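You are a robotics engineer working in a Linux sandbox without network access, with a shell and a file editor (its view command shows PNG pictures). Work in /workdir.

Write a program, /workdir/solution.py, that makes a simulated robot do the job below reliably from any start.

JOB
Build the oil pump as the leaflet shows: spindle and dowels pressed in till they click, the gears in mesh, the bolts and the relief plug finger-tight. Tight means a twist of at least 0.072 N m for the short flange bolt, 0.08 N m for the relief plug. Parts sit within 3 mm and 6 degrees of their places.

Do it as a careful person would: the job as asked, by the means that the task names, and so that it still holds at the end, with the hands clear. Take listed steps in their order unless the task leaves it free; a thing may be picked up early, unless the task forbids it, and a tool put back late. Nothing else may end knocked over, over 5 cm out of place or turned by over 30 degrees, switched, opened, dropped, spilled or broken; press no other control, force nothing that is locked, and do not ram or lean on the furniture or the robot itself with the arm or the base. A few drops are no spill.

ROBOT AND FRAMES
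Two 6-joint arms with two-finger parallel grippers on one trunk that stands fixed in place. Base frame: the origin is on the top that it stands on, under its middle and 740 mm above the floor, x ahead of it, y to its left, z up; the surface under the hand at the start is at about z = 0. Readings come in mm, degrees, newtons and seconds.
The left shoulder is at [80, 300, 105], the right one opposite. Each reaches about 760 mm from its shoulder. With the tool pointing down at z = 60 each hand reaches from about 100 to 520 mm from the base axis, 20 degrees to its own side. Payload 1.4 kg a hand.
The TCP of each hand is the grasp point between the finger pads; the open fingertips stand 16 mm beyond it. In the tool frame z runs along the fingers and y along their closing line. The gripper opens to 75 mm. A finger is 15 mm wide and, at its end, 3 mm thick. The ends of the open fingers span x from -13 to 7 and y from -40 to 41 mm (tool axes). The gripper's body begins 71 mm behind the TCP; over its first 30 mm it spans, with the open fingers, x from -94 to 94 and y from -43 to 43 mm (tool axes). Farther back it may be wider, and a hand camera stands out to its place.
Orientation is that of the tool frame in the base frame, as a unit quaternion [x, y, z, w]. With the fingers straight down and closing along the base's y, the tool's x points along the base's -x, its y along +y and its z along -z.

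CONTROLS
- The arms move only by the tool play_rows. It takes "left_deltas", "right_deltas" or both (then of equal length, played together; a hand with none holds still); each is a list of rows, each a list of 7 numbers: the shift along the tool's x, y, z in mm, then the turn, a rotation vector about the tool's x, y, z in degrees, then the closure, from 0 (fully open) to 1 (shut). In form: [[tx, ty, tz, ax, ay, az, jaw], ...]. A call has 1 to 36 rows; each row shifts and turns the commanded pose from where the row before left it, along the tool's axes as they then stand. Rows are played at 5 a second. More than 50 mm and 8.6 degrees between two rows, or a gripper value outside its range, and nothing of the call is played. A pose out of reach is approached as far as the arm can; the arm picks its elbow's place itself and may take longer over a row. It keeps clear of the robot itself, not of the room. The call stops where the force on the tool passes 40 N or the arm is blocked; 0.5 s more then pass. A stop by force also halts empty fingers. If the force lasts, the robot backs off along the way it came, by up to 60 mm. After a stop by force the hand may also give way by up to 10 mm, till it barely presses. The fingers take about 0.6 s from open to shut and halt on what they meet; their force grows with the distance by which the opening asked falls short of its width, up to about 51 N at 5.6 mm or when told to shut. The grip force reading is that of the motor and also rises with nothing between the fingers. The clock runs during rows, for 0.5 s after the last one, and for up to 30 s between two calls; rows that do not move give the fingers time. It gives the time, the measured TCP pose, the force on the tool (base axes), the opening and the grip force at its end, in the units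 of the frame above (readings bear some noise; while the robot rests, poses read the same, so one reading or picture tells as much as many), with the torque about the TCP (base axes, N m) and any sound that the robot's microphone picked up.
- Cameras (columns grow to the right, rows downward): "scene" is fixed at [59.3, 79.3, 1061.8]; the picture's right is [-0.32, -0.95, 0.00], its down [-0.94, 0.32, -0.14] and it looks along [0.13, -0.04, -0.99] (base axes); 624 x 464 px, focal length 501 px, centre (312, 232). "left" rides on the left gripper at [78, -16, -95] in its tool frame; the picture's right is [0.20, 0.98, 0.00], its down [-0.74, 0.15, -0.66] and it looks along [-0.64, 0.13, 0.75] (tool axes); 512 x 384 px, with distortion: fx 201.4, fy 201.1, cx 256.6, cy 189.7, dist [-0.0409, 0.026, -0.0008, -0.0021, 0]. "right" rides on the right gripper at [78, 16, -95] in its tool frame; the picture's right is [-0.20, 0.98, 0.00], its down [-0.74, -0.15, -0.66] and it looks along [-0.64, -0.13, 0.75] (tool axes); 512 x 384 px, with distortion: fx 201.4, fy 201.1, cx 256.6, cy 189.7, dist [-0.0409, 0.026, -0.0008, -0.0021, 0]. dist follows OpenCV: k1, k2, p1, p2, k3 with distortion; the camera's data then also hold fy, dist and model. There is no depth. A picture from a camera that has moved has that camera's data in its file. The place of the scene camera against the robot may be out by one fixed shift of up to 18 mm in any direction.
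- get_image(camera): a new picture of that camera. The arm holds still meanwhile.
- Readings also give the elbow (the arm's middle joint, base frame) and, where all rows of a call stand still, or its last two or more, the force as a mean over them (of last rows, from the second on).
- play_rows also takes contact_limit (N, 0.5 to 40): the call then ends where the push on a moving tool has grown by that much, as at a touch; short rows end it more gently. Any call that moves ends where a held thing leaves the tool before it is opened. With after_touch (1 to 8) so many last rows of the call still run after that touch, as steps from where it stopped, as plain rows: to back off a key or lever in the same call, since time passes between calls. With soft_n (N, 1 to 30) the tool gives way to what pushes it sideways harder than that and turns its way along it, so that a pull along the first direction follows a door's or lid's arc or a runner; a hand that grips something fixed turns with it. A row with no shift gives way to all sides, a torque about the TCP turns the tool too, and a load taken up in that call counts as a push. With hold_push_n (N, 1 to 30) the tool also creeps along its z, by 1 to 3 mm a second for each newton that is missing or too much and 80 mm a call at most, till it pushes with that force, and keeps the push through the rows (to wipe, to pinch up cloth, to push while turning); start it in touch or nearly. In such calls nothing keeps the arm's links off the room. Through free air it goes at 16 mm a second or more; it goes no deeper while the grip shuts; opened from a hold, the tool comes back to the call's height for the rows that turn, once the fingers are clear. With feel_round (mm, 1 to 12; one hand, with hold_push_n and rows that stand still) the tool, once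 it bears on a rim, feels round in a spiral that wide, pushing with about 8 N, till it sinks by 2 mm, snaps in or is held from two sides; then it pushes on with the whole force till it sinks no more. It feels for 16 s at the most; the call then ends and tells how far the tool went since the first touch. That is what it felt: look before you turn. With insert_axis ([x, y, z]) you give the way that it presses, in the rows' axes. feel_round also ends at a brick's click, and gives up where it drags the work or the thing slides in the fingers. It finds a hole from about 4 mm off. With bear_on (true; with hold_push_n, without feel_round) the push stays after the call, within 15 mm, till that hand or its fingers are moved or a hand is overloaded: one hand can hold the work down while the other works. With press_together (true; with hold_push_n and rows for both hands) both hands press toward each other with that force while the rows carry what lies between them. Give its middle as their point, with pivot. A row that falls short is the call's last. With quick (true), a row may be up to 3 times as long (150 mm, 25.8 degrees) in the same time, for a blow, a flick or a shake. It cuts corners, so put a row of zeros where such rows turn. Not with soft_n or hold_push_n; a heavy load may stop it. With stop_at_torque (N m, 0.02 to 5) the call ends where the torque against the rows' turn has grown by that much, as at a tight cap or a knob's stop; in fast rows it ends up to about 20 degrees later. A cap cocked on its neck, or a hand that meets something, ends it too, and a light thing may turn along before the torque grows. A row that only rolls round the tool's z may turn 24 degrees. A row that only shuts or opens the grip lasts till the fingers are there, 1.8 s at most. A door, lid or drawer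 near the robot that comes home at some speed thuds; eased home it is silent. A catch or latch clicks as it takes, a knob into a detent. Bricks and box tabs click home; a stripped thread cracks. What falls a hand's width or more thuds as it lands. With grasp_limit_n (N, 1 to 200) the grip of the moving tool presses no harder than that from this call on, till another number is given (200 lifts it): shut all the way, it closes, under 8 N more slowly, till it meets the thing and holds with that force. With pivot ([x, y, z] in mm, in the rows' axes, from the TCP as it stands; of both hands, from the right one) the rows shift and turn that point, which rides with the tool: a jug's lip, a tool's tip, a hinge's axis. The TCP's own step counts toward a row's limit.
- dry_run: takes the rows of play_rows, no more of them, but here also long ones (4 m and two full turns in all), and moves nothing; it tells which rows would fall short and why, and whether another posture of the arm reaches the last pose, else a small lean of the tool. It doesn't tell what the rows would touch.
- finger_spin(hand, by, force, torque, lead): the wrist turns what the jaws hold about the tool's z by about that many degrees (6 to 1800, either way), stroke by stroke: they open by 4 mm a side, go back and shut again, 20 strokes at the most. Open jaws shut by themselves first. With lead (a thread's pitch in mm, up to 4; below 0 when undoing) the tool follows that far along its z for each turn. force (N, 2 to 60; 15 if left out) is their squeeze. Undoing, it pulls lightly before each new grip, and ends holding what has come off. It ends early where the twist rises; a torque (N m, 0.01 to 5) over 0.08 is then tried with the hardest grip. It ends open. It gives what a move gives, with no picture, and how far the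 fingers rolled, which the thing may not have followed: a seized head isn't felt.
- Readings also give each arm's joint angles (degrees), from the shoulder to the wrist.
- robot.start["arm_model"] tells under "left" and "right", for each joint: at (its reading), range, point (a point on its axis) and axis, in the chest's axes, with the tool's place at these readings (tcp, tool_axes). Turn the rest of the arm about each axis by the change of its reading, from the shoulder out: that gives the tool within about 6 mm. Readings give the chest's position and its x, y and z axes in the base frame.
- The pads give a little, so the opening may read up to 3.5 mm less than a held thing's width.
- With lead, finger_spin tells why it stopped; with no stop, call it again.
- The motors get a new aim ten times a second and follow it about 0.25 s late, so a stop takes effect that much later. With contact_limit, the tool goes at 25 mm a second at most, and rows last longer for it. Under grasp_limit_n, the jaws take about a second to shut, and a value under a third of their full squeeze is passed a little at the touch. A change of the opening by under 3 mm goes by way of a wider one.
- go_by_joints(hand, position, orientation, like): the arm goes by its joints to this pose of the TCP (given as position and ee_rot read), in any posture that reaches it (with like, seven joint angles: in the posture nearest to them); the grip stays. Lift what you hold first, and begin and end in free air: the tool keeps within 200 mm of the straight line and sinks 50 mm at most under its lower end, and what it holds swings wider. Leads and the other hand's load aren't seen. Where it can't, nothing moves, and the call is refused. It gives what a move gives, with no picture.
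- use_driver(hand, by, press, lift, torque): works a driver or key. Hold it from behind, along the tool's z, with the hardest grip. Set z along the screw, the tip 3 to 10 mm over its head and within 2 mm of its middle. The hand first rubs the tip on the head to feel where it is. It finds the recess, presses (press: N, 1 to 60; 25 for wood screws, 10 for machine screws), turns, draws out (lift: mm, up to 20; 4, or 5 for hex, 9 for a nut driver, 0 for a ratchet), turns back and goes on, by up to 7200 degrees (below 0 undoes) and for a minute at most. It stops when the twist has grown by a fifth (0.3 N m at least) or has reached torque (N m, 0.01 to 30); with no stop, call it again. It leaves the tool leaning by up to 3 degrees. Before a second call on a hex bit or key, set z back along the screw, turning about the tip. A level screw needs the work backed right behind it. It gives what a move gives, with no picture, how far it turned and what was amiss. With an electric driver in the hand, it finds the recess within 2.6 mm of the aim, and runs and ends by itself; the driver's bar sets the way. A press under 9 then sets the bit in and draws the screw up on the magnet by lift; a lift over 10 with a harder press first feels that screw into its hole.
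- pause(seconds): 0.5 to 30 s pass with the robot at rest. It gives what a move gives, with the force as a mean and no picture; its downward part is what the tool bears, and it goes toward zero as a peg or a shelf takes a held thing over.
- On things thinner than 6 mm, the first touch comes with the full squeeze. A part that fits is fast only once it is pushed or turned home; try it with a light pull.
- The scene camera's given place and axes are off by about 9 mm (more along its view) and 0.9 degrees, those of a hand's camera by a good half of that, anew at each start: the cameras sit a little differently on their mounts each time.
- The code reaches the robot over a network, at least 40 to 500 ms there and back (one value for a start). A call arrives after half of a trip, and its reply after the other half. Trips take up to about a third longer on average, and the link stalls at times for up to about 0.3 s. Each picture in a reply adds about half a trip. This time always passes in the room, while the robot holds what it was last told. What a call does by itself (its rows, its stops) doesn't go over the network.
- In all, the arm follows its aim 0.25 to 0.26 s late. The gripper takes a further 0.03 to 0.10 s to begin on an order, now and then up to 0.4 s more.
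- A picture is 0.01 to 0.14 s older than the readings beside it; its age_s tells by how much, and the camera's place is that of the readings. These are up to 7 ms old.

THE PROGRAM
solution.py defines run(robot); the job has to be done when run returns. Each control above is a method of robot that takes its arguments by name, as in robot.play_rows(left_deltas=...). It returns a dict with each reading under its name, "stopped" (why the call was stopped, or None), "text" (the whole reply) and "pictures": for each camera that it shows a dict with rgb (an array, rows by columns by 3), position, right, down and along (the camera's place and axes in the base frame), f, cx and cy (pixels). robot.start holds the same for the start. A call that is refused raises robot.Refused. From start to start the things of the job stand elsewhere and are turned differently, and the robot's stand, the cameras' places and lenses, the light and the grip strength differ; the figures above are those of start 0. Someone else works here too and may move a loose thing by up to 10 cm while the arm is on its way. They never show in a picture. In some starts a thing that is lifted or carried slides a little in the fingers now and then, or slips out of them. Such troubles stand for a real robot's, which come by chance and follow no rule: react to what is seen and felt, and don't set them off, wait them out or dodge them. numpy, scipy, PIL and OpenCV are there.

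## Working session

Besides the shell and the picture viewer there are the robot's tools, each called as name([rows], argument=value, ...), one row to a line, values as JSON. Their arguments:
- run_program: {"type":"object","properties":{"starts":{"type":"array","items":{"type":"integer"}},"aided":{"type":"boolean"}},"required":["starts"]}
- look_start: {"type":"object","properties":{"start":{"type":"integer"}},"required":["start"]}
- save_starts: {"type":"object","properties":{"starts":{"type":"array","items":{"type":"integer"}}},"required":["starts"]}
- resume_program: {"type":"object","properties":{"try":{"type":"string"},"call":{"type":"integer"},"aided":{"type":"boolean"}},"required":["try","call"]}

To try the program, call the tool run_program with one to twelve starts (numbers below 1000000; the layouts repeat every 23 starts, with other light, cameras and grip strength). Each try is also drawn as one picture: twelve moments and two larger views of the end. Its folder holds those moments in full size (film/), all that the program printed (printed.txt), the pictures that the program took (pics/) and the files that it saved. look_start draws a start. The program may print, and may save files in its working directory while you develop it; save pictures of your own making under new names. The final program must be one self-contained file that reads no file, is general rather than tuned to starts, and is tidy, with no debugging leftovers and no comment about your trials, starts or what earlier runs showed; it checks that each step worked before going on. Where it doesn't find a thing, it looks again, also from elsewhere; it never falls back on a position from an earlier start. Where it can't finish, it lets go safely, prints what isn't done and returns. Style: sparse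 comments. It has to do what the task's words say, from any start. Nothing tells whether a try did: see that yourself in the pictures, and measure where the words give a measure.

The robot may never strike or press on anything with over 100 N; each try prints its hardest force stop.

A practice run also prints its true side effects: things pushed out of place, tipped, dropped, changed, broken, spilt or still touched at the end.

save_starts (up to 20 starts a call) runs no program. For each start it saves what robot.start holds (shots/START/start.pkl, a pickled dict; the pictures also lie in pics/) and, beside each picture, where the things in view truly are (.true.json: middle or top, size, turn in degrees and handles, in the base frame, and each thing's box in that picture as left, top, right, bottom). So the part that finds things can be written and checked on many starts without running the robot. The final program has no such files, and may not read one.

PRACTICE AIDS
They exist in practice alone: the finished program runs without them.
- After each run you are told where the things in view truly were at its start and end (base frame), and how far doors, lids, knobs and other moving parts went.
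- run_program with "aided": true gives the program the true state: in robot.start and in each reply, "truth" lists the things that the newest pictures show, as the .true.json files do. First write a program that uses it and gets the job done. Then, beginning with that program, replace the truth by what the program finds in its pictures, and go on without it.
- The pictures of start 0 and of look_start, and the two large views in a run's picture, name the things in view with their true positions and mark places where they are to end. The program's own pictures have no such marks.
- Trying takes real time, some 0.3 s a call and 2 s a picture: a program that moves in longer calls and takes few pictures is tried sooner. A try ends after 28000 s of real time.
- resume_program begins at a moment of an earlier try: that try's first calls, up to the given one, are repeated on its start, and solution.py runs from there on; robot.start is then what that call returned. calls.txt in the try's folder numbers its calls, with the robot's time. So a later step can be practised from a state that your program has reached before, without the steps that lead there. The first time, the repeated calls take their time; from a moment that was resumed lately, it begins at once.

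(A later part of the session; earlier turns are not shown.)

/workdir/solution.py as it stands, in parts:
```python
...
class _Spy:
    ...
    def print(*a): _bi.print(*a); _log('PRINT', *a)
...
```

run_program(starts=[124,132,130,125], aided=true)

```text
start 124: the program ran to its end; ended at 384 s after 207 calls; force stops 0; side effects: none; picture: runs/035_start124/film.png
truly, at the start (base frame, mm): oil pump body middle [233.0, 122.0, 25.0], turned 0.0 degrees; idler gear middle [366.0, 226.0, 10.0], turned 46.0 degrees; drive gear middle [111.0, 167.0, 28.0], turned 0.0 degrees; pump cover middle [365.0, -11.0, 8.0], turned 86.0 degrees; relief plunger middle [437.0, 218.0, 9.0], turned 126.0 degrees; idler spindle middle [123.0, 375.0, 20.0], turned -154.0 degrees; dowel middle [376.0, 149.0, 12.0], turned -98.0 degrees; dowel middle [195.0, 200.0, 12.0], turned -103.0 degrees; short flange bolt middle [192.0, 23.0, 18.0], turned 26.0 degrees; short flange bolt middle [164.0, -186.0, 18.0], turned 118.0 degrees; short flange bolt middle [419.0, 162.0, 18.0], turned -102.0 degrees; short flange bolt middle [74.0, -113.0, 18.0], turned -81.0 degrees; relief plug middle [446.0, 43.0, 18.0], turned -78.0 degrees; pump parts holder middle [270.0, 380.0, 7.0], turned -90.0 degrees; short bolt holder middle [265.0, -90.0, 11.0], turned -90.0 degrees; leaflet middle [625.0, 85.0, 133.0], turned -80.0 degrees
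truly, at the end (base frame, mm): oil pump body middle [233.0, 122.0, 25.0], turned 0.0 degrees; idler gear middle [197.0, 122.0, 24.0], turned 0.0 degrees; drive gear middle [111.0, 167.0, 28.0], turned 0.0 degrees; pump cover middle [365.0, -11.0, 8.0], turned 86.0 degrees; relief plunger middle [437.0, 218.0, 9.0], turned 126.0 degrees; idler spindle middle [197.0, 122.0, 23.0], turned -172.0 degrees; dowel middle [376.0, 149.0, 12.0], turned -98.0 degrees; dowel middle [195.0, 200.0, 12.0], turned -103.0 degrees; short flange bolt middle [192.0, 23.0, 18.0], turned 26.0 degrees; short flange bolt middle [164.0, -186.0, 18.0], turned 118.0 degrees; short flange bolt middle [419.0, 162.0, 18.0], turned -102.0 degrees; short flange bolt middle [74.0, -113.0, 18.0], turned -81.0 degrees; relief plug middle [446.0, 43.0, 18.0], turned -78.0 degrees; pump parts holder middle [261.0, 377.0, 7.0], turned -90.0 degrees; short bolt holder middle [265.0, -90.0, 11.0], turned -90.0 degrees
spindle: it slipped from the fingers
Stopped: practice ends here
Not fitted: drive gear, cover, bolt, bolt, bolt, bolt, plunger, relief plug

start 132: the program ran to its end; ended at 479 s after 231 calls; force stops 0; side effects: none; picture: runs/035_start132/film.png
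truly, at the start (base frame, mm): oil pump body middle [359.0, -33.0, 25.0], turned 44.0 degrees; idler gear middle [385.0, 130.0, 10.0], turned -50.0 degrees; drive gear middle [174.0, 270.0, 28.0], turned 65.0 degrees; pump cover middle [424.0, -267.0, 8.0], turned -4.0 degrees; relief plunger middle [286.0, 250.0, 9.0], turned -144.0 degrees; idler spindle middle [434.0, 199.0, 20.0], turned 148.0 degrees; dowel middle [331.0, 268.0, 12.0], turned 0.0 degrees; dowel middle [28.0, 88.0, 12.0], turned 22.0 degrees; short flange bolt middle [403.0, -134.0, 18.0], turned -38.0 degrees; short flange bolt middle [242.0, -149.0, 18.0], turned 80.0 degrees; short flange bolt middle [218.0, -52.0, 18.0], turned -71.0 degrees; short flange bolt middle [241.0, -110.0, 18.0], turned -117.0 degrees; relief plug middle [316.0, -179.0, 18.0], turned -56.0 degrees; short bolt holder middle [265.0, -340.0, 11.0], turned -90.0 degrees; pump parts holder middle [270.0, 130.0, 7.0], turned -90.0 degrees; leaflet middle [618.0, -66.0, 133.0], turned -85.0 degrees
truly, at the end (base frame, mm): oil pump body middle [360.0, -29.0, 25.0], turned 41.0 degrees; idler gear middle [385.0, 130.0, 10.0], turned -50.0 degrees; drive gear middle [174.0, 270.0, 28.0], turned 65.0 degrees; pump cover middle [424.0, -267.0, 8.0], turned -4.0 degrees; relief plunger middle [286.0, 250.0, 9.0], turned -144.0 degrees; idler spindle middle [434.0, 199.0, 20.0], turned 148.0 degrees; dowel middle [311.0, -70.0, 35.0], turned 39.0 degrees; dowel middle [28.0, 88.0, 12.0], turned 22.0 degrees; short flange bolt middle [403.0, -134.0, 18.0], turned -38.0 degrees; short flange bolt middle [242.0, -149.0, 18.0], turned 80.0 degrees; short flange bolt middle [218.0, -52.0, 18.0], turned -71.0 degrees; short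 flange bolt middle [241.0, -110.0, 18.0], turned -117.0 degrees; relief plug middle [316.0, -179.0, 18.0], turned -56.0 degrees; short bolt holder middle [265.0, -340.0, 11.0], turned -90.0 degrees; pump parts holder middle [270.0, 130.0, 7.0], turned -90.0 degrees
dowel: it slipped from the fingers
dowel: it slipped from the fingers
Stopped: practice ends here
Not fitted: dowel, spindle, idler gear, drive gear, cover, bolt, bolt, bolt, bolt, plunger, relief plug

start 130: the program ran to its end; ended at 390 s after 193 calls; force stops 0; side effects: none; picture: runs/035_start130/film.png
truly, at the start (base frame, mm): oil pump body middle [368.0, 199.0, 25.0], turned -2.0 degrees; idler gear middle [216.0, 208.0, 10.0], turned 29.0 degrees; drive gear middle [408.0, 291.0, 28.0], turned -157.0 degrees; pump cover middle [165.0, 101.0, 8.0], turned -30.0 degrees; relief plunger middle [222.0, 516.0, 9.0], turned -130.0 degrees; idler spindle middle [391.0, 380.0, 20.0], turned 147.0 degrees; dowel middle [143.0, 239.0, 12.0], turned -179.0 degrees; dowel middle [138.0, 296.0, 12.0], turned -28.0 degrees; short flange bolt middle [409.0, -173.0, 18.0], turned -54.0 degrees; short flange bolt middle [320.0, 79.0, 18.0], turned 167.0 degrees; short flange bolt middle [441.0, 67.0, 18.0], turned -134.0 degrees; short flange bolt middle [267.0, 128.0, 18.0], turned 100.0 degrees; relief plug middle [257.0, -205.0, 18.0], turned -18.0 degrees; pump parts holder middle [270.0, 380.0, 7.0], turned -90.0 degrees; short bolt holder middle [265.0, -90.0, 11.0], turned -90.0 degrees; leaflet middle [612.0, 89.0, 133.0], turned -101.0 degrees
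truly, at the end (base frame, mm): oil pump body middle [368.0, 199.0, 25.0], turned -2.0 degrees; idler gear middle [216.0, 208.0, 10.0], turned 29.0 degrees; drive gear middle [408.0, 291.0, 28.0], turned -157.0 degrees; pump cover middle [351.0, 199.0, 42.0], turned -2.0 degrees; relief plunger middle [222.0, 516.0, 9.0], turned -130.0 degrees; idler spindle middle [391.0, 380.0, 20.0], turned 147.0 degrees; dowel middle [143.0, 239.0, 12.0], turned -179.0 degrees; dowel middle [138.0, 296.0, 12.0], turned -28.0 degrees; short flange bolt middle [409.0, -173.0, 18.0], turned -54.0 degrees; short flange bolt middle [432.0, 161.0, 7.0], turned -177.0 degrees; short flange bolt middle [441.0, 67.0, 18.0], turned -134.0 degrees; short flange bolt middle [267.0, 128.0, 18.0], turned 100.0 degrees; relief plug middle [257.0, -205.0, 18.0], turned -18.0 degrees; pump parts holder middle [270.0, 380.0, 7.0], turned -90.0 degrees; short bolt holder middle [265.0, -92.0, 11.0], turned -90.0 degrees
cover: injected
cover: it slipped from the fingers
cover: injected
Stopped: practice ends here
Not fitted: bolt, bolt, bolt, bolt, plunger, relief plug

start 125: the program ran to its end; ended at 350 s after 204 calls; force stops 0; side effects: none; picture: runs/035_start125/film.png
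truly, at the start (base frame, mm): oil pump body middle [281.0, -3.0, 25.0], turned -149.0 degrees; idler gear middle [115.0, 158.0, 10.0], turned -5.0 degrees; drive gear middle [446.0, 184.0, 28.0], turned 78.0 degrees; pump cover middle [440.0, -274.0, 8.0], turned 1.0 degrees; relief plunger middle [396.0, 24.0, 9.0], turned -112.0 degrees; idler spindle middle [141.0, 103.0, 20.0], turned 162.0 degrees; dowel middle [363.0, 155.0, 12.0], turned -27.0 degrees; dowel middle [440.0, 332.0, 12.0], turned 142.0 degrees; short flange bolt middle [150.0, -116.0, 18.0], turned 32.0 degrees; short flange bolt middle [399.0, -115.0, 18.0], turned 84.0 degrees; short flange bolt middle [107.0, -182.0, 18.0], turned 84.0 degrees; short flange bolt middle [463.0, -159.0, 18.0], turned -78.0 degrees; relief plug middle [64.0, -50.0, 18.0], turned 66.0 degrees; pump parts holder middle [270.0, 280.0, 7.0], turned -90.0 degrees; short bolt holder middle [265.0, -190.0, 11.0], turned -90.0 degrees; leaflet middle [609.0, 87.0, 133.0], turned -95.0 degrees
truly, at the end (base frame, mm): oil pump body middle [281.0, -3.0, 25.0], turned -149.0 degrees; idler gear middle [115.0, 158.0, 10.0], turned -5.0 degrees; drive gear middle [446.0, 184.0, 28.0], turned 78.0 degrees; pump cover middle [296.0, 7.0, 42.0], turned -149.0 degrees; relief plunger middle [396.0, 24.0, 9.0], turned -112.0 degrees; idler spindle middle [141.0, 103.0, 20.0], turned 162.0 degrees; dowel middle [363.0, 155.0, 12.0], turned -27.0 degrees; dowel middle [440.0, 332.0, 12.0], turned 142.0 degrees; short flange bolt middle [150.0, -116.0, 18.0], turned 32.0 degrees; short flange bolt middle [399.0, -115.0, 18.0], turned 84.0 degrees; short flange bolt middle [107.0, -182.0, 18.0], turned 84.0 degrees; short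 flange bolt middle [463.0, -159.0, 18.0], turned -78.0 degrees; relief plug middle [64.0, -50.0, 18.0], turned 66.0 degrees; pump parts holder middle [270.0, 280.0, 7.0], turned -90.0 degrees; short bolt holder middle [265.0, -190.0, 11.0], turned -90.0 degrees
cover: it slipped from the fingers
cover: injected
Stopped: practice ends here
Not fitted: bolt, bolt, bolt, bolt, plunger, relief plug
```

```bash
cd /workdir; cp -r src src_035; cat /tmp/c35.txt | cut -c1-130; for s in 130 125; do echo == $s; grep -E "INJECT|find_again|choose_grasp|^! fit|locate +cover|bolt\(" runs/035_start$s/out.txt | grep -v " PIC " | cut -c1-170 | tail -22; done
```

```text
026_start47 769 [cover<212.9 -193.8 0.0 y176.0 t0.0>] truth ([211.0, -193.0, 8.0], 176.0, 0)
026_start47 778 [cover<211.4 -194.3 0.0 y176.0 t0.0>] truth ([211.0, -193.0, 8.0], 176.0, 0)
026_start47 790 [cover<211.8 -194.8 0.0 y176.0 t0.0>] truth ([211.0, -193.0, 8.0], 176.0, 0)
026_start48 274 [cover<313.3 124.9 0.0 y120.0 t0.0>] truth ([314.0, 125.0, 8.0], 119.0, 0)
026_start49 499 [cover<386.6 -129.5 0.0 y-48.0 t0.0>] truth ([385.0, -127.0, 8.0], -48.0, 0)
026_start49 527 [cover<340.0 293.9 53.6 y-98.0 t21.5>] truth ([338.0, 297.0, 61.0], -98.0, 22)
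026_start49 554 [cover<153.1 -118.1 0.0 y-172.0 t0.0>] truth ([149.0, -120.0, 8.0], -171.0, 0)
026_start59 736 [cover<105.9 91.4 40.2 y-89.3 t6.8>] truth ([105.0, 91.0, 48.0], -89.0, 7)
026_start60 614 [cover<137.3 -111.0 0.0 y-116.0 t0.0>] truth ([137.0, -114.0, 8.0], -114.0, 0)
026_start63 607 [] truth ([345.0, -44.0, 42.0], 44.0, 0)
028_start76 228 [cover<146.1 -21.0 0.0 y-32.0 t0.0>] truth ([147.0, -22.0, 8.0], -30.0, 0)
028_start79 298 [cover<181.2 157.9 0.0 y-4.0 t0.0>] truth ([181.0, 157.0, 8.0], -4.0, 0)
028_start83 293 [cover<128.3 -100.7 0.0 y-152.0 t0.0>] truth ([126.0, -103.0, 8.0], -151.0, 0)
029_start86 371 [cover<397.7 -122.0 0.0 y44.0 t0.0>] truth ([396.0, -121.0, 8.0], 44.0, 180)
029_start86 383 [cover<398.6 -123.6 0.0 y44.0 t0.0>] truth ([396.0, -121.0, 8.0], 44.0, 180)
029_start86 395 [cover<397.8 -124.5 0.0 y44.0 t0.0>] truth ([396.0, -121.0, 8.0], 44.0, 180)
029_start88 449 [cover<385.4 -355.8 0.0 y-96.0 t0.0>] truth ([386.0, -353.0, 8.0], -97.0, 0)
029_start90 349 [cover<395.3 -336.2 0.0 y172.0 t0.0>] truth ([396.0, -337.0, 8.0], 170.0, 0)
029_start92 358 [cover<397.5 -126.3 0.0 y-40.0 t0.0>] truth ([399.0, -127.0, 8.0], -39.0, 0)
029_start94 411 [cover<391.7 23.0 0.0 y-144.0 t0.0>] truth ([392.0, 25.0, 8.0], -143.0, 0)
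029_start96 394 [cover<392.8 -350.2 0.0 y96.0 t0.0>] truth ([393.0, -352.0, 8.0], 94.0, 0)
== 130
! fit cover TROUBLE injected
 . find_again cover [  ]  -> None (17.2s)
 . choose_grasp cover [cover<332.4 156.5 19.1 y-1.6 t42.0>] -> [111.10 cover<332.4 156.5 19.1 y-1.6 t42.0> right <330.0 147.1 36.5 y178.4 t42.0> 75 hold(-2.0 0.0 19.3 s0.
 . locate  cover<332.4 156.5 19.1 y-1.6 t42.0> -> <332.8 156.9 20.7 y-1.8 t42.4> (0.0s)
 . choose_grasp cover [cover<332.8 156.9 20.7 y-1.8 t42.4>] -> [105.74 cover<332.8 156.9 20.7 y-1.8 t42.4> right <330.4 147.4 38.2 y178.2 t42.4> 75 hold(-2.0 0.0 19.3 s0.
  98 204s R16 tip 303.3 1.5 125.5 y-118 miss -3.4 89.4 44.4 F 0 -0 0 M0.02 w0.0/44 ## stopped in row 11 (right hand): the held thing left the tool; the commanded pose is 
! fit cover TROUBLE it slipped from the fingers
 . find_again cover [  ]  -> None (0.8s)
 . choose_grasp cover [cover<271.8 46.6 0.0 y88.0 t0.0>] -> [102.79 cover<271.8 46.6 0.0 y88.0 t0.0> left <271.9 48.6 18.0 y88.0 t0.0> 75 hold(-2.0 0.0 18.0 s-0.0 y-0.0)]
 . locate  cover<271.8 46.6 0.0 y88.0 t0.0> -> <272.9 46.1 0.0 y87.1 t0.0> (0.2s)
 . choose_grasp cover [cover<272.8 46.3 0.0 y87.1 t0.0>] -> [100.03 cover<272.8 46.3 0.0 y87.1 t0.0> left <272.9 48.3 18.0 y87.1 t0.0> 75 hold(-2.0 0.0 18.0 s0.0 y-0.0)] 
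INJECT prop pump body
! fit cover TROUBLE injected
 . find_again cover [  ]  -> None (15.0s)
 . choose_grasp cover [cover<319.5 213.0 33.2 y68.3 t0.2>] -> [73.67 cover<319.5 213.0 33.2 y68.3 t0.2> left <318.7 211.2 51.0 y-111.7 t0.0> 70.02 PINCH(-2.0 -0.0 17.8 s0
 . locate  cover<319.5 213.0 33.2 y68.3 t0.2> -> <319.4 213.2 33.9 y68.4 t0.1> (0.0s)
 . choose_grasp cover [cover<319.4 213.2 33.9 y68.4 t0.1>] -> [73.74 cover<319.4 213.2 33.9 y68.4 t0.1> left <320.2 215.0 51.8 y68.4 t0.0> 70.01 PINCH(-2.0 0.0 17.9 s-0.1
! fit cover DETOUR it has to be taken anew
 . find_again cover [  ]  -> None (1.3s)
 . choose_grasp cover [cover<130.0 80.4 0.0 y24.0 t0.0>] -> [6.89 cover<130.0 80.4 0.0 y24.0 t0.0> left <128.2 79.6 18.0 y-156.0 t0.0> 75 hold(-2.0 0.0 18.0 s0.0 y-180.0)
 . locate  cover<130.0 80.4 0.0 y24.0 t0.0> -> <129.1 81.3 -0.1 y23.6 t0.0> (0.2s)
 . choose_grasp cover [cover<129.1 81.2 0.0 y23.6 t0.0>] -> [6.32 cover<129.1 81.2 0.0 y23.6 t0.0> left <141.9 86.8 18.0 y-156.4 t0.0> 75 hold(14.0 0.0 18.0 s-0.0 y180.0)
== 125
 . find_again spindle [     ] None -> None (13.6s)
 . choose_grasp cover [cover<447.3 -271.3 0.0 y1.1 t0.0>] -> [104.00 cover<447.3 -271.3 0.0 y1.1 t0.0> right <445.3 -271.3 18.0 y-178.9 t0.0> 75 hold(-2.0 0.0 18.0 s-0.0 
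 . locate  cover<447.3 -271.3 0.0 y1.1 t0.0> -> <447.6 -271.2 -0.2 y1.1 t0.0> (0.2s)
 . choose_grasp cover [cover<447.5 -271.2 0.0 y1.1 t0.0>] -> [100.01 cover<447.5 -271.2 0.0 y1.1 t0.0> right <445.5 -271.3 18.0 y-178.9 t0.0> 75 hold(-2.0 0.0 18.0 s0.0 y
! fit cover DETOUR no prop
! fit cover TROUBLE it slipped from the fingers
 . find_again cover [  ]  -> None (0.8s)
 . choose_grasp cover [cover<448.0 -271.8 0.0 y-8.0 t0.0>] -> [103.04 cover<448.0 -271.8 0.0 y-8.0 t0.0> right <446.0 -271.5 18.0 y172.0 t0.0> 75 hold(-2.0 0.0 18.0 s-0.0
 . locate  cover<448.0 -271.8 0.0 y-8.0 t0.0> -> <447.8 -272.8 -0.0 y-6.8 t0.0> (0.2s)
 . choose_grasp cover [cover<447.8 -272.7 0.0 y-6.8 t0.0>] -> [100.03 cover<447.8 -272.7 0.0 y-6.8 t0.0> right <445.8 -272.5 18.0 y173.2 t0.0> 75 hold(-2.0 0.0 18.0 s0.0 
INJECT prop pump body
! fit cover TROUBLE injected
 . find_again cover [  ]  -> None (13.4s)
 . choose_grasp cover [cover<270.0 56.0 21.7 y-58.6 t23.8>] -> [3.19 cover<270.0 56.0 21.7 y-58.6 t23.8> left <265.2 63.7 37.4 y121.4 t23.8> 75 hold(-2.0 0.0 18.0 s-0.0 y
 . locate  cover<270.0 56.0 21.7 y-58.6 t23.8> -> <271.5 56.5 22.0 y-58.2 t24.1> (0.0s)
 . choose_grasp cover [cover<271.5 56.5 22.0 y-58.2 t24.1>] -> [0.25 cover<271.5 56.5 22.0 y-58.2 t24.1> left <266.6 64.2 37.6 y121.8 t24.1> 75 hold(-2.0 0.0 18.0 s-0.0 y
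```

```bash
cd /workdir; cat src/*.py > solution.py; python -c "exec(open('solution.py').read()); print('ok')"; wc solution.py; python -m pyflakes solution.py 2>&1 | head; ls src; diff -rq src src_035; grep -n "open(\|pickle\|truth\|np.save\|imwrite" solution.py | head -20
```

```text
ok
  2473  15211 126884 solution.py
python3.13: No module named pyflakes
a_kin.py
b_room.py
c_view.py
d_shapes.py
e_calib.py
f_arm.py
g_parts.py
h_bench.py
i_rig.py
j_plan.py
k_job.py
```

```bash
cd /workdir; diff -r src_032 src | head -400
```

```text
diff -r src_032/g_parts.py src/g_parts.py
80a81,85
>     def settled(self, pose):
>         """How it comes to rest on the mat when let go in a pose."""
>         tilt = min(np.multiply(self.tilts + (180,), DEG), key=lambda each: abs(math.cos(each) - pose[2, 2]))
>         return self.resting(self.middle(pose) * [1, 1, 0], math.atan2(pose[1, 2], pose[0, 2]) if tilt else heading(pose), tilt)
> 
diff -r src_032/h_bench.py src/h_bench.py
23a24,26
>     def is_propped(self):
>         return self.kind is COVER and self.tilt() > 0.001
> 
139,141c142
<         tilt = min(np.multiply(kind.tilts + (180,), DEG), key=lambda each: abs(math.cos(each) - pose[2, 2]))
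<         yaw = math.atan2(pose[1, 2], pose[0, 2]) if tilt else heading(pose)
<         self.things.append(Thing(kind, kind.resting(kind.middle(pose) * [1, 1, 0], yaw, tilt)))
---
>         self.things.append(Thing(kind, kind.settled(pose)))
221a223,225
>         if sighting and thing.is_propped():
>             thing.spot = Spot(view.pose @ sighting.pose)
>             return thing.pose
465a470,499
>     def fit_cover(self, views, pose):
>         """The share of the cover's edges that close pictures show near a pose, and its pose with tilt and height left free."""
>         looks = [(view, inverse(view.pose) @ pose, COVER.edges) for view in views if self.share_seen(view, Thing(COVER, pose)) > 0.5
>                  and length(eye := apply(inverse(pose), view.pose[:3, 3])) < min(330, 2 * eye[2])]
>         if not looks:
>             return 0, pose
>         move, _, found = fit_edges(looks, [6, 6, 6, 0.15, 0.15, 0.15], (9, 7, 5, 4, 3, 2, 1.5))
>         return found, pose @ twist(move)
> 
>     def propped_poses(self, views, place):
>         """The likeliest poses near a place for a cover that has fallen onto something."""
>         turns = [(roll, 0, 0) for roll in (20, -20, 42, -42)] + [(0, pitch, 0) for pitch in (16, -16, 32, -32)]
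>         tipped = [frame(rotation=rot(np.multiply(turn, DEG))) for turn in turns]
>         tipped = [frame(42 * UP)] + [shifted(pose, -apply(pose, COVER.corners)[:, 2].min() * UP) for pose in tipped]
>         close, hits = sorted(views, key=lambda view: length(view.on_plane(view.centre, 0) - place))[:3], []
>         for view, lie in itertools.product(close, tipped):
>             pose, score = search(view, COVER.edges.moved(lie), place[:2] - 110, place[:2] + 110, 2.5, np.arange(0, 360, 6) * DEG)
>             hits.append((score, pose @ lie))
>         return [pose for score, pose in sorted(hits, key=lambda hit: -hit[0])[:5] if score > 0.55]
> 
>     def find_cover(self, views, focus, flat):
>         """The cover's pose, or None, given what the search for a flat one has found."""
>         guesses = [flat] if flat is not None else [] if focus is None else self.propped_poses(views, focus)
>         found, pose = max((self.fit_cover(views, guess @ turn) for guess in guesses for turn in (frame(), HALF_TURN)),
>                           key=lambda fit: fit[0], default=(0, None))
>         if found < 0.66 or flat is not None and pose[2, 3] < 4:
>             return flat
>         seated = any(length(pose[:3, 3] - body.pose[:3, 3] - 34 * UP) < 5 for body in self.all(BODY))
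>         return None if seated else pose
> 
466a501,503
>         for other in [thing for thing in self.things if thing.kind in RACKS or kind is COVER and thing.kind is BODY]:
>             for view in [view for view in views if self.share_seen(view, other, 25) > 0.9][:1]:
>                 self.locate(view, other)
468,473c505,511
<             for rack in [thing for thing in self.things if thing.kind in RACKS]:
<                 for view in [view for view in views if self.share_seen(view, rack, 25) > 0.9][:1]:
<                     self.locate(view, rack)
<             self.find_small(views, focus)
<         elif (pose := self.find_large(kind, views)) is not None:
<             self.things.append(Thing(kind, best_match(views, self.edges(kind), [pose, pose @ HALF_TURN], 1.8)))
---
>             return self.find_small(views, focus)
>         if (pose := self.find_large(kind, views)) is not None:
>             pose = best_match(views, self.edges(kind), [pose, pose @ HALF_TURN], 1.8)
>         if kind is COVER:
>             pose = self.find_cover(views, focus, pose)
>         if pose is not None:
>             self.things.append(Thing(kind, pose))
diff -r src_032/i_rig.py src/i_rig.py
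17c17
<         self.robot, self.readings, self.snaps, self.last_view = robot, robot.start, 0, {}
---
>         self.robot, self.readings, self.clicked, self.last_view = robot, robot.start, False, {}
28c28
<         self.snaps += any(line.startswith("heard") and ("snap" in line or "click" in line) for line in reply["text"].splitlines())
---
>         self.clicked |= any(line.startswith("heard") and ("snap" in line or "click" in line) for line in reply["text"].splitlines())
diff -r src_032/j_plan.py src/j_plan.py
28a29
> ROUGH_LEANS = 0, 15, -15, 30, -30, 44, -44
63c64
<     postures = [arm.model.posture(stop, 12, 1) for stop in stops]
---
>     postures = [arm.model.posture(stop, 4 * give, 1) for stop in stops]
75c76
<         placed = hand_down(apply(pose, point), yaw, lean) @ frame(deeper * UP - TIP)
---
>         placed = hand_down(point, yaw, lean) @ frame(deeper * UP - TIP)
79c80,81
<         return [[(abs(x) / 2, tool((kind.centre[0] + x, 0, handling.tips), heading(pose) + turn))]
---
>         slope = pose[2, 1]  # of a propped cover, whose lower finger has to stay off the mat
>         return [[(abs(x) / 2, pose @ tool((kind.centre[0] + x, 7 * slope, handling.tips + 2 * abs(slope)), turn))]
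83,86c85,87
<         return [[(0, tool(handling.lying * UP, math.atan2(axis[1], axis[0]) + turn, deeper))] for turn in (0, math.pi)]
<     turns = np.arange(0, 360, 20 if kind is IDLER else 15) * DEG
<     return [[(abs(wrap(turn, FLAT)) / DEG * (kind in PITCH), tool((handling.tips if axis[2] > 0 else 9) * UP, heading(pose) + math.pi / 2 + turn))
<              for turn in turns]]
---
>         return [[(0, tool(apply(pose, handling.lying * UP), math.atan2(axis[1], axis[0]) + turn, deeper))] for turn in (0, math.pi)]
>     turns, point = np.arange(0, 360, 20 if kind is IDLER else 15) * DEG, apply(pose, (handling.tips if axis[2] > 0 else 9) * UP)
>     return [[(abs(wrap(turn, FLAT)) / DEG * (kind in PITCH), tool(point, heading(pose) + math.pi / 2 + turn)) for turn in turns]]
154c155
<             costs = [grasp.cost for grasp in self.grasps(pose, LEANS[9:]) if abs(slant(grasp.load.hold) - wanted) < 50 * DEG]
---
>             costs = [grasp.cost for grasp in self.grasps(pose, LEANS[9:]) if abs(abs(slant(grasp.load.hold)) - wanted) < 50 * DEG]
176,177c177,179
<             leans = slant(hold) - np.copysign([0, 90 * DEG, math.pi], slant(hold))
<             attitude = hand_down((0, 0, 0), 0, next(lean for lean in leans if abs(lean) < 56 * DEG))[:3, :3]
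---
>             stood, laid, upended = slant(hold) / DEG - np.copysign([0, 90, 180], slant(hold))
>             lean = stood if abs(stood) < 56 else np.clip(laid, -36, 36) if abs(laid) < 62 else upended
>             attitude = hand_down((0, 0, 0), 0, lean * DEG)[:3, :3]
187c189
<                 best = cheapest([best, Placing(self.moves_from(reach.pose @ hold) + reach.cost / 100, reach.pose)])
---
>                 best = cheapest([best, Placing(self.moves_from(self.kind.settled(reach.pose @ hold)) + reach.cost / 100, reach.pose)])
217c219
<             for lean, along, height in itertools.product((0, 15, -15, 30, -30), (0, 0.14, -0.14, 0.28, -0.28), heights if width < 66 else ()):
---
>             for lean, along, height in itertools.product(ROUGH_LEANS, (0, 0.14, -0.14, 0.28, -0.28), heights if width < 66 else ()):
diff -r src_032/k_job.py src/k_job.py
67c67
<         arm, snaps = self.arm, self.arm.rig.snaps
---
>         arm = self.arm
80c80
<                 if arm.rig.snaps > snaps:
---
>                 if arm.rig.clicked:
178c178
<         troubles, deadline = 0, self.rig.readings["time_s"] + self.PATIENCE
---
>         troubles, deadline, self.rig.clicked = 0, self.rig.readings["time_s"] + self.PATIENCE, False
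180a181,182
>                 if self.is_fast(step):
>                     return self.leave_fast(step)
191a194,204
>     def is_fast(self, step):
>         return step.kind in PRESSED and self.rig.clicked
> 
>     def leave_fast(self, step):
>         """A pin that clicked during a mishap is home all the same; pulling on it would lift the pump body."""
>         if arm := self.holder():
>             arm.let_go(HANDLING[step.kind].release)
>         self.bench.things = [thing for thing in self.bench.things if not (thing.kind is step.kind and thing.vague)]
>         self.bench.dropped_at = None
>         self.confirm(step, ())
> 
237a251,252
>         if self.fallen and kind is COVER:
>             bench.hints[kind][:0] = [thing.middle() for prop in (*RACKS, BODY) for thing in bench.all(prop)]
272,273c287,288
<         if attitude is None:
<             least, most = HANDLING[kind].least, HANDLING[kind].most
---
>         least, most = (HANDLING[kind].least, HANDLING[kind].most) if attitude is None else (min(HANDLING[kind].least, 15), 72)
>         if attitude is None and not thing.is_propped():
276d290
<             least, most = min(HANDLING[kind].least, 15), 72
279a294,296
>         if self.is_fast(step):
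>             arm.let_go(opening)
>             raise Detour("it has clicked home")
```

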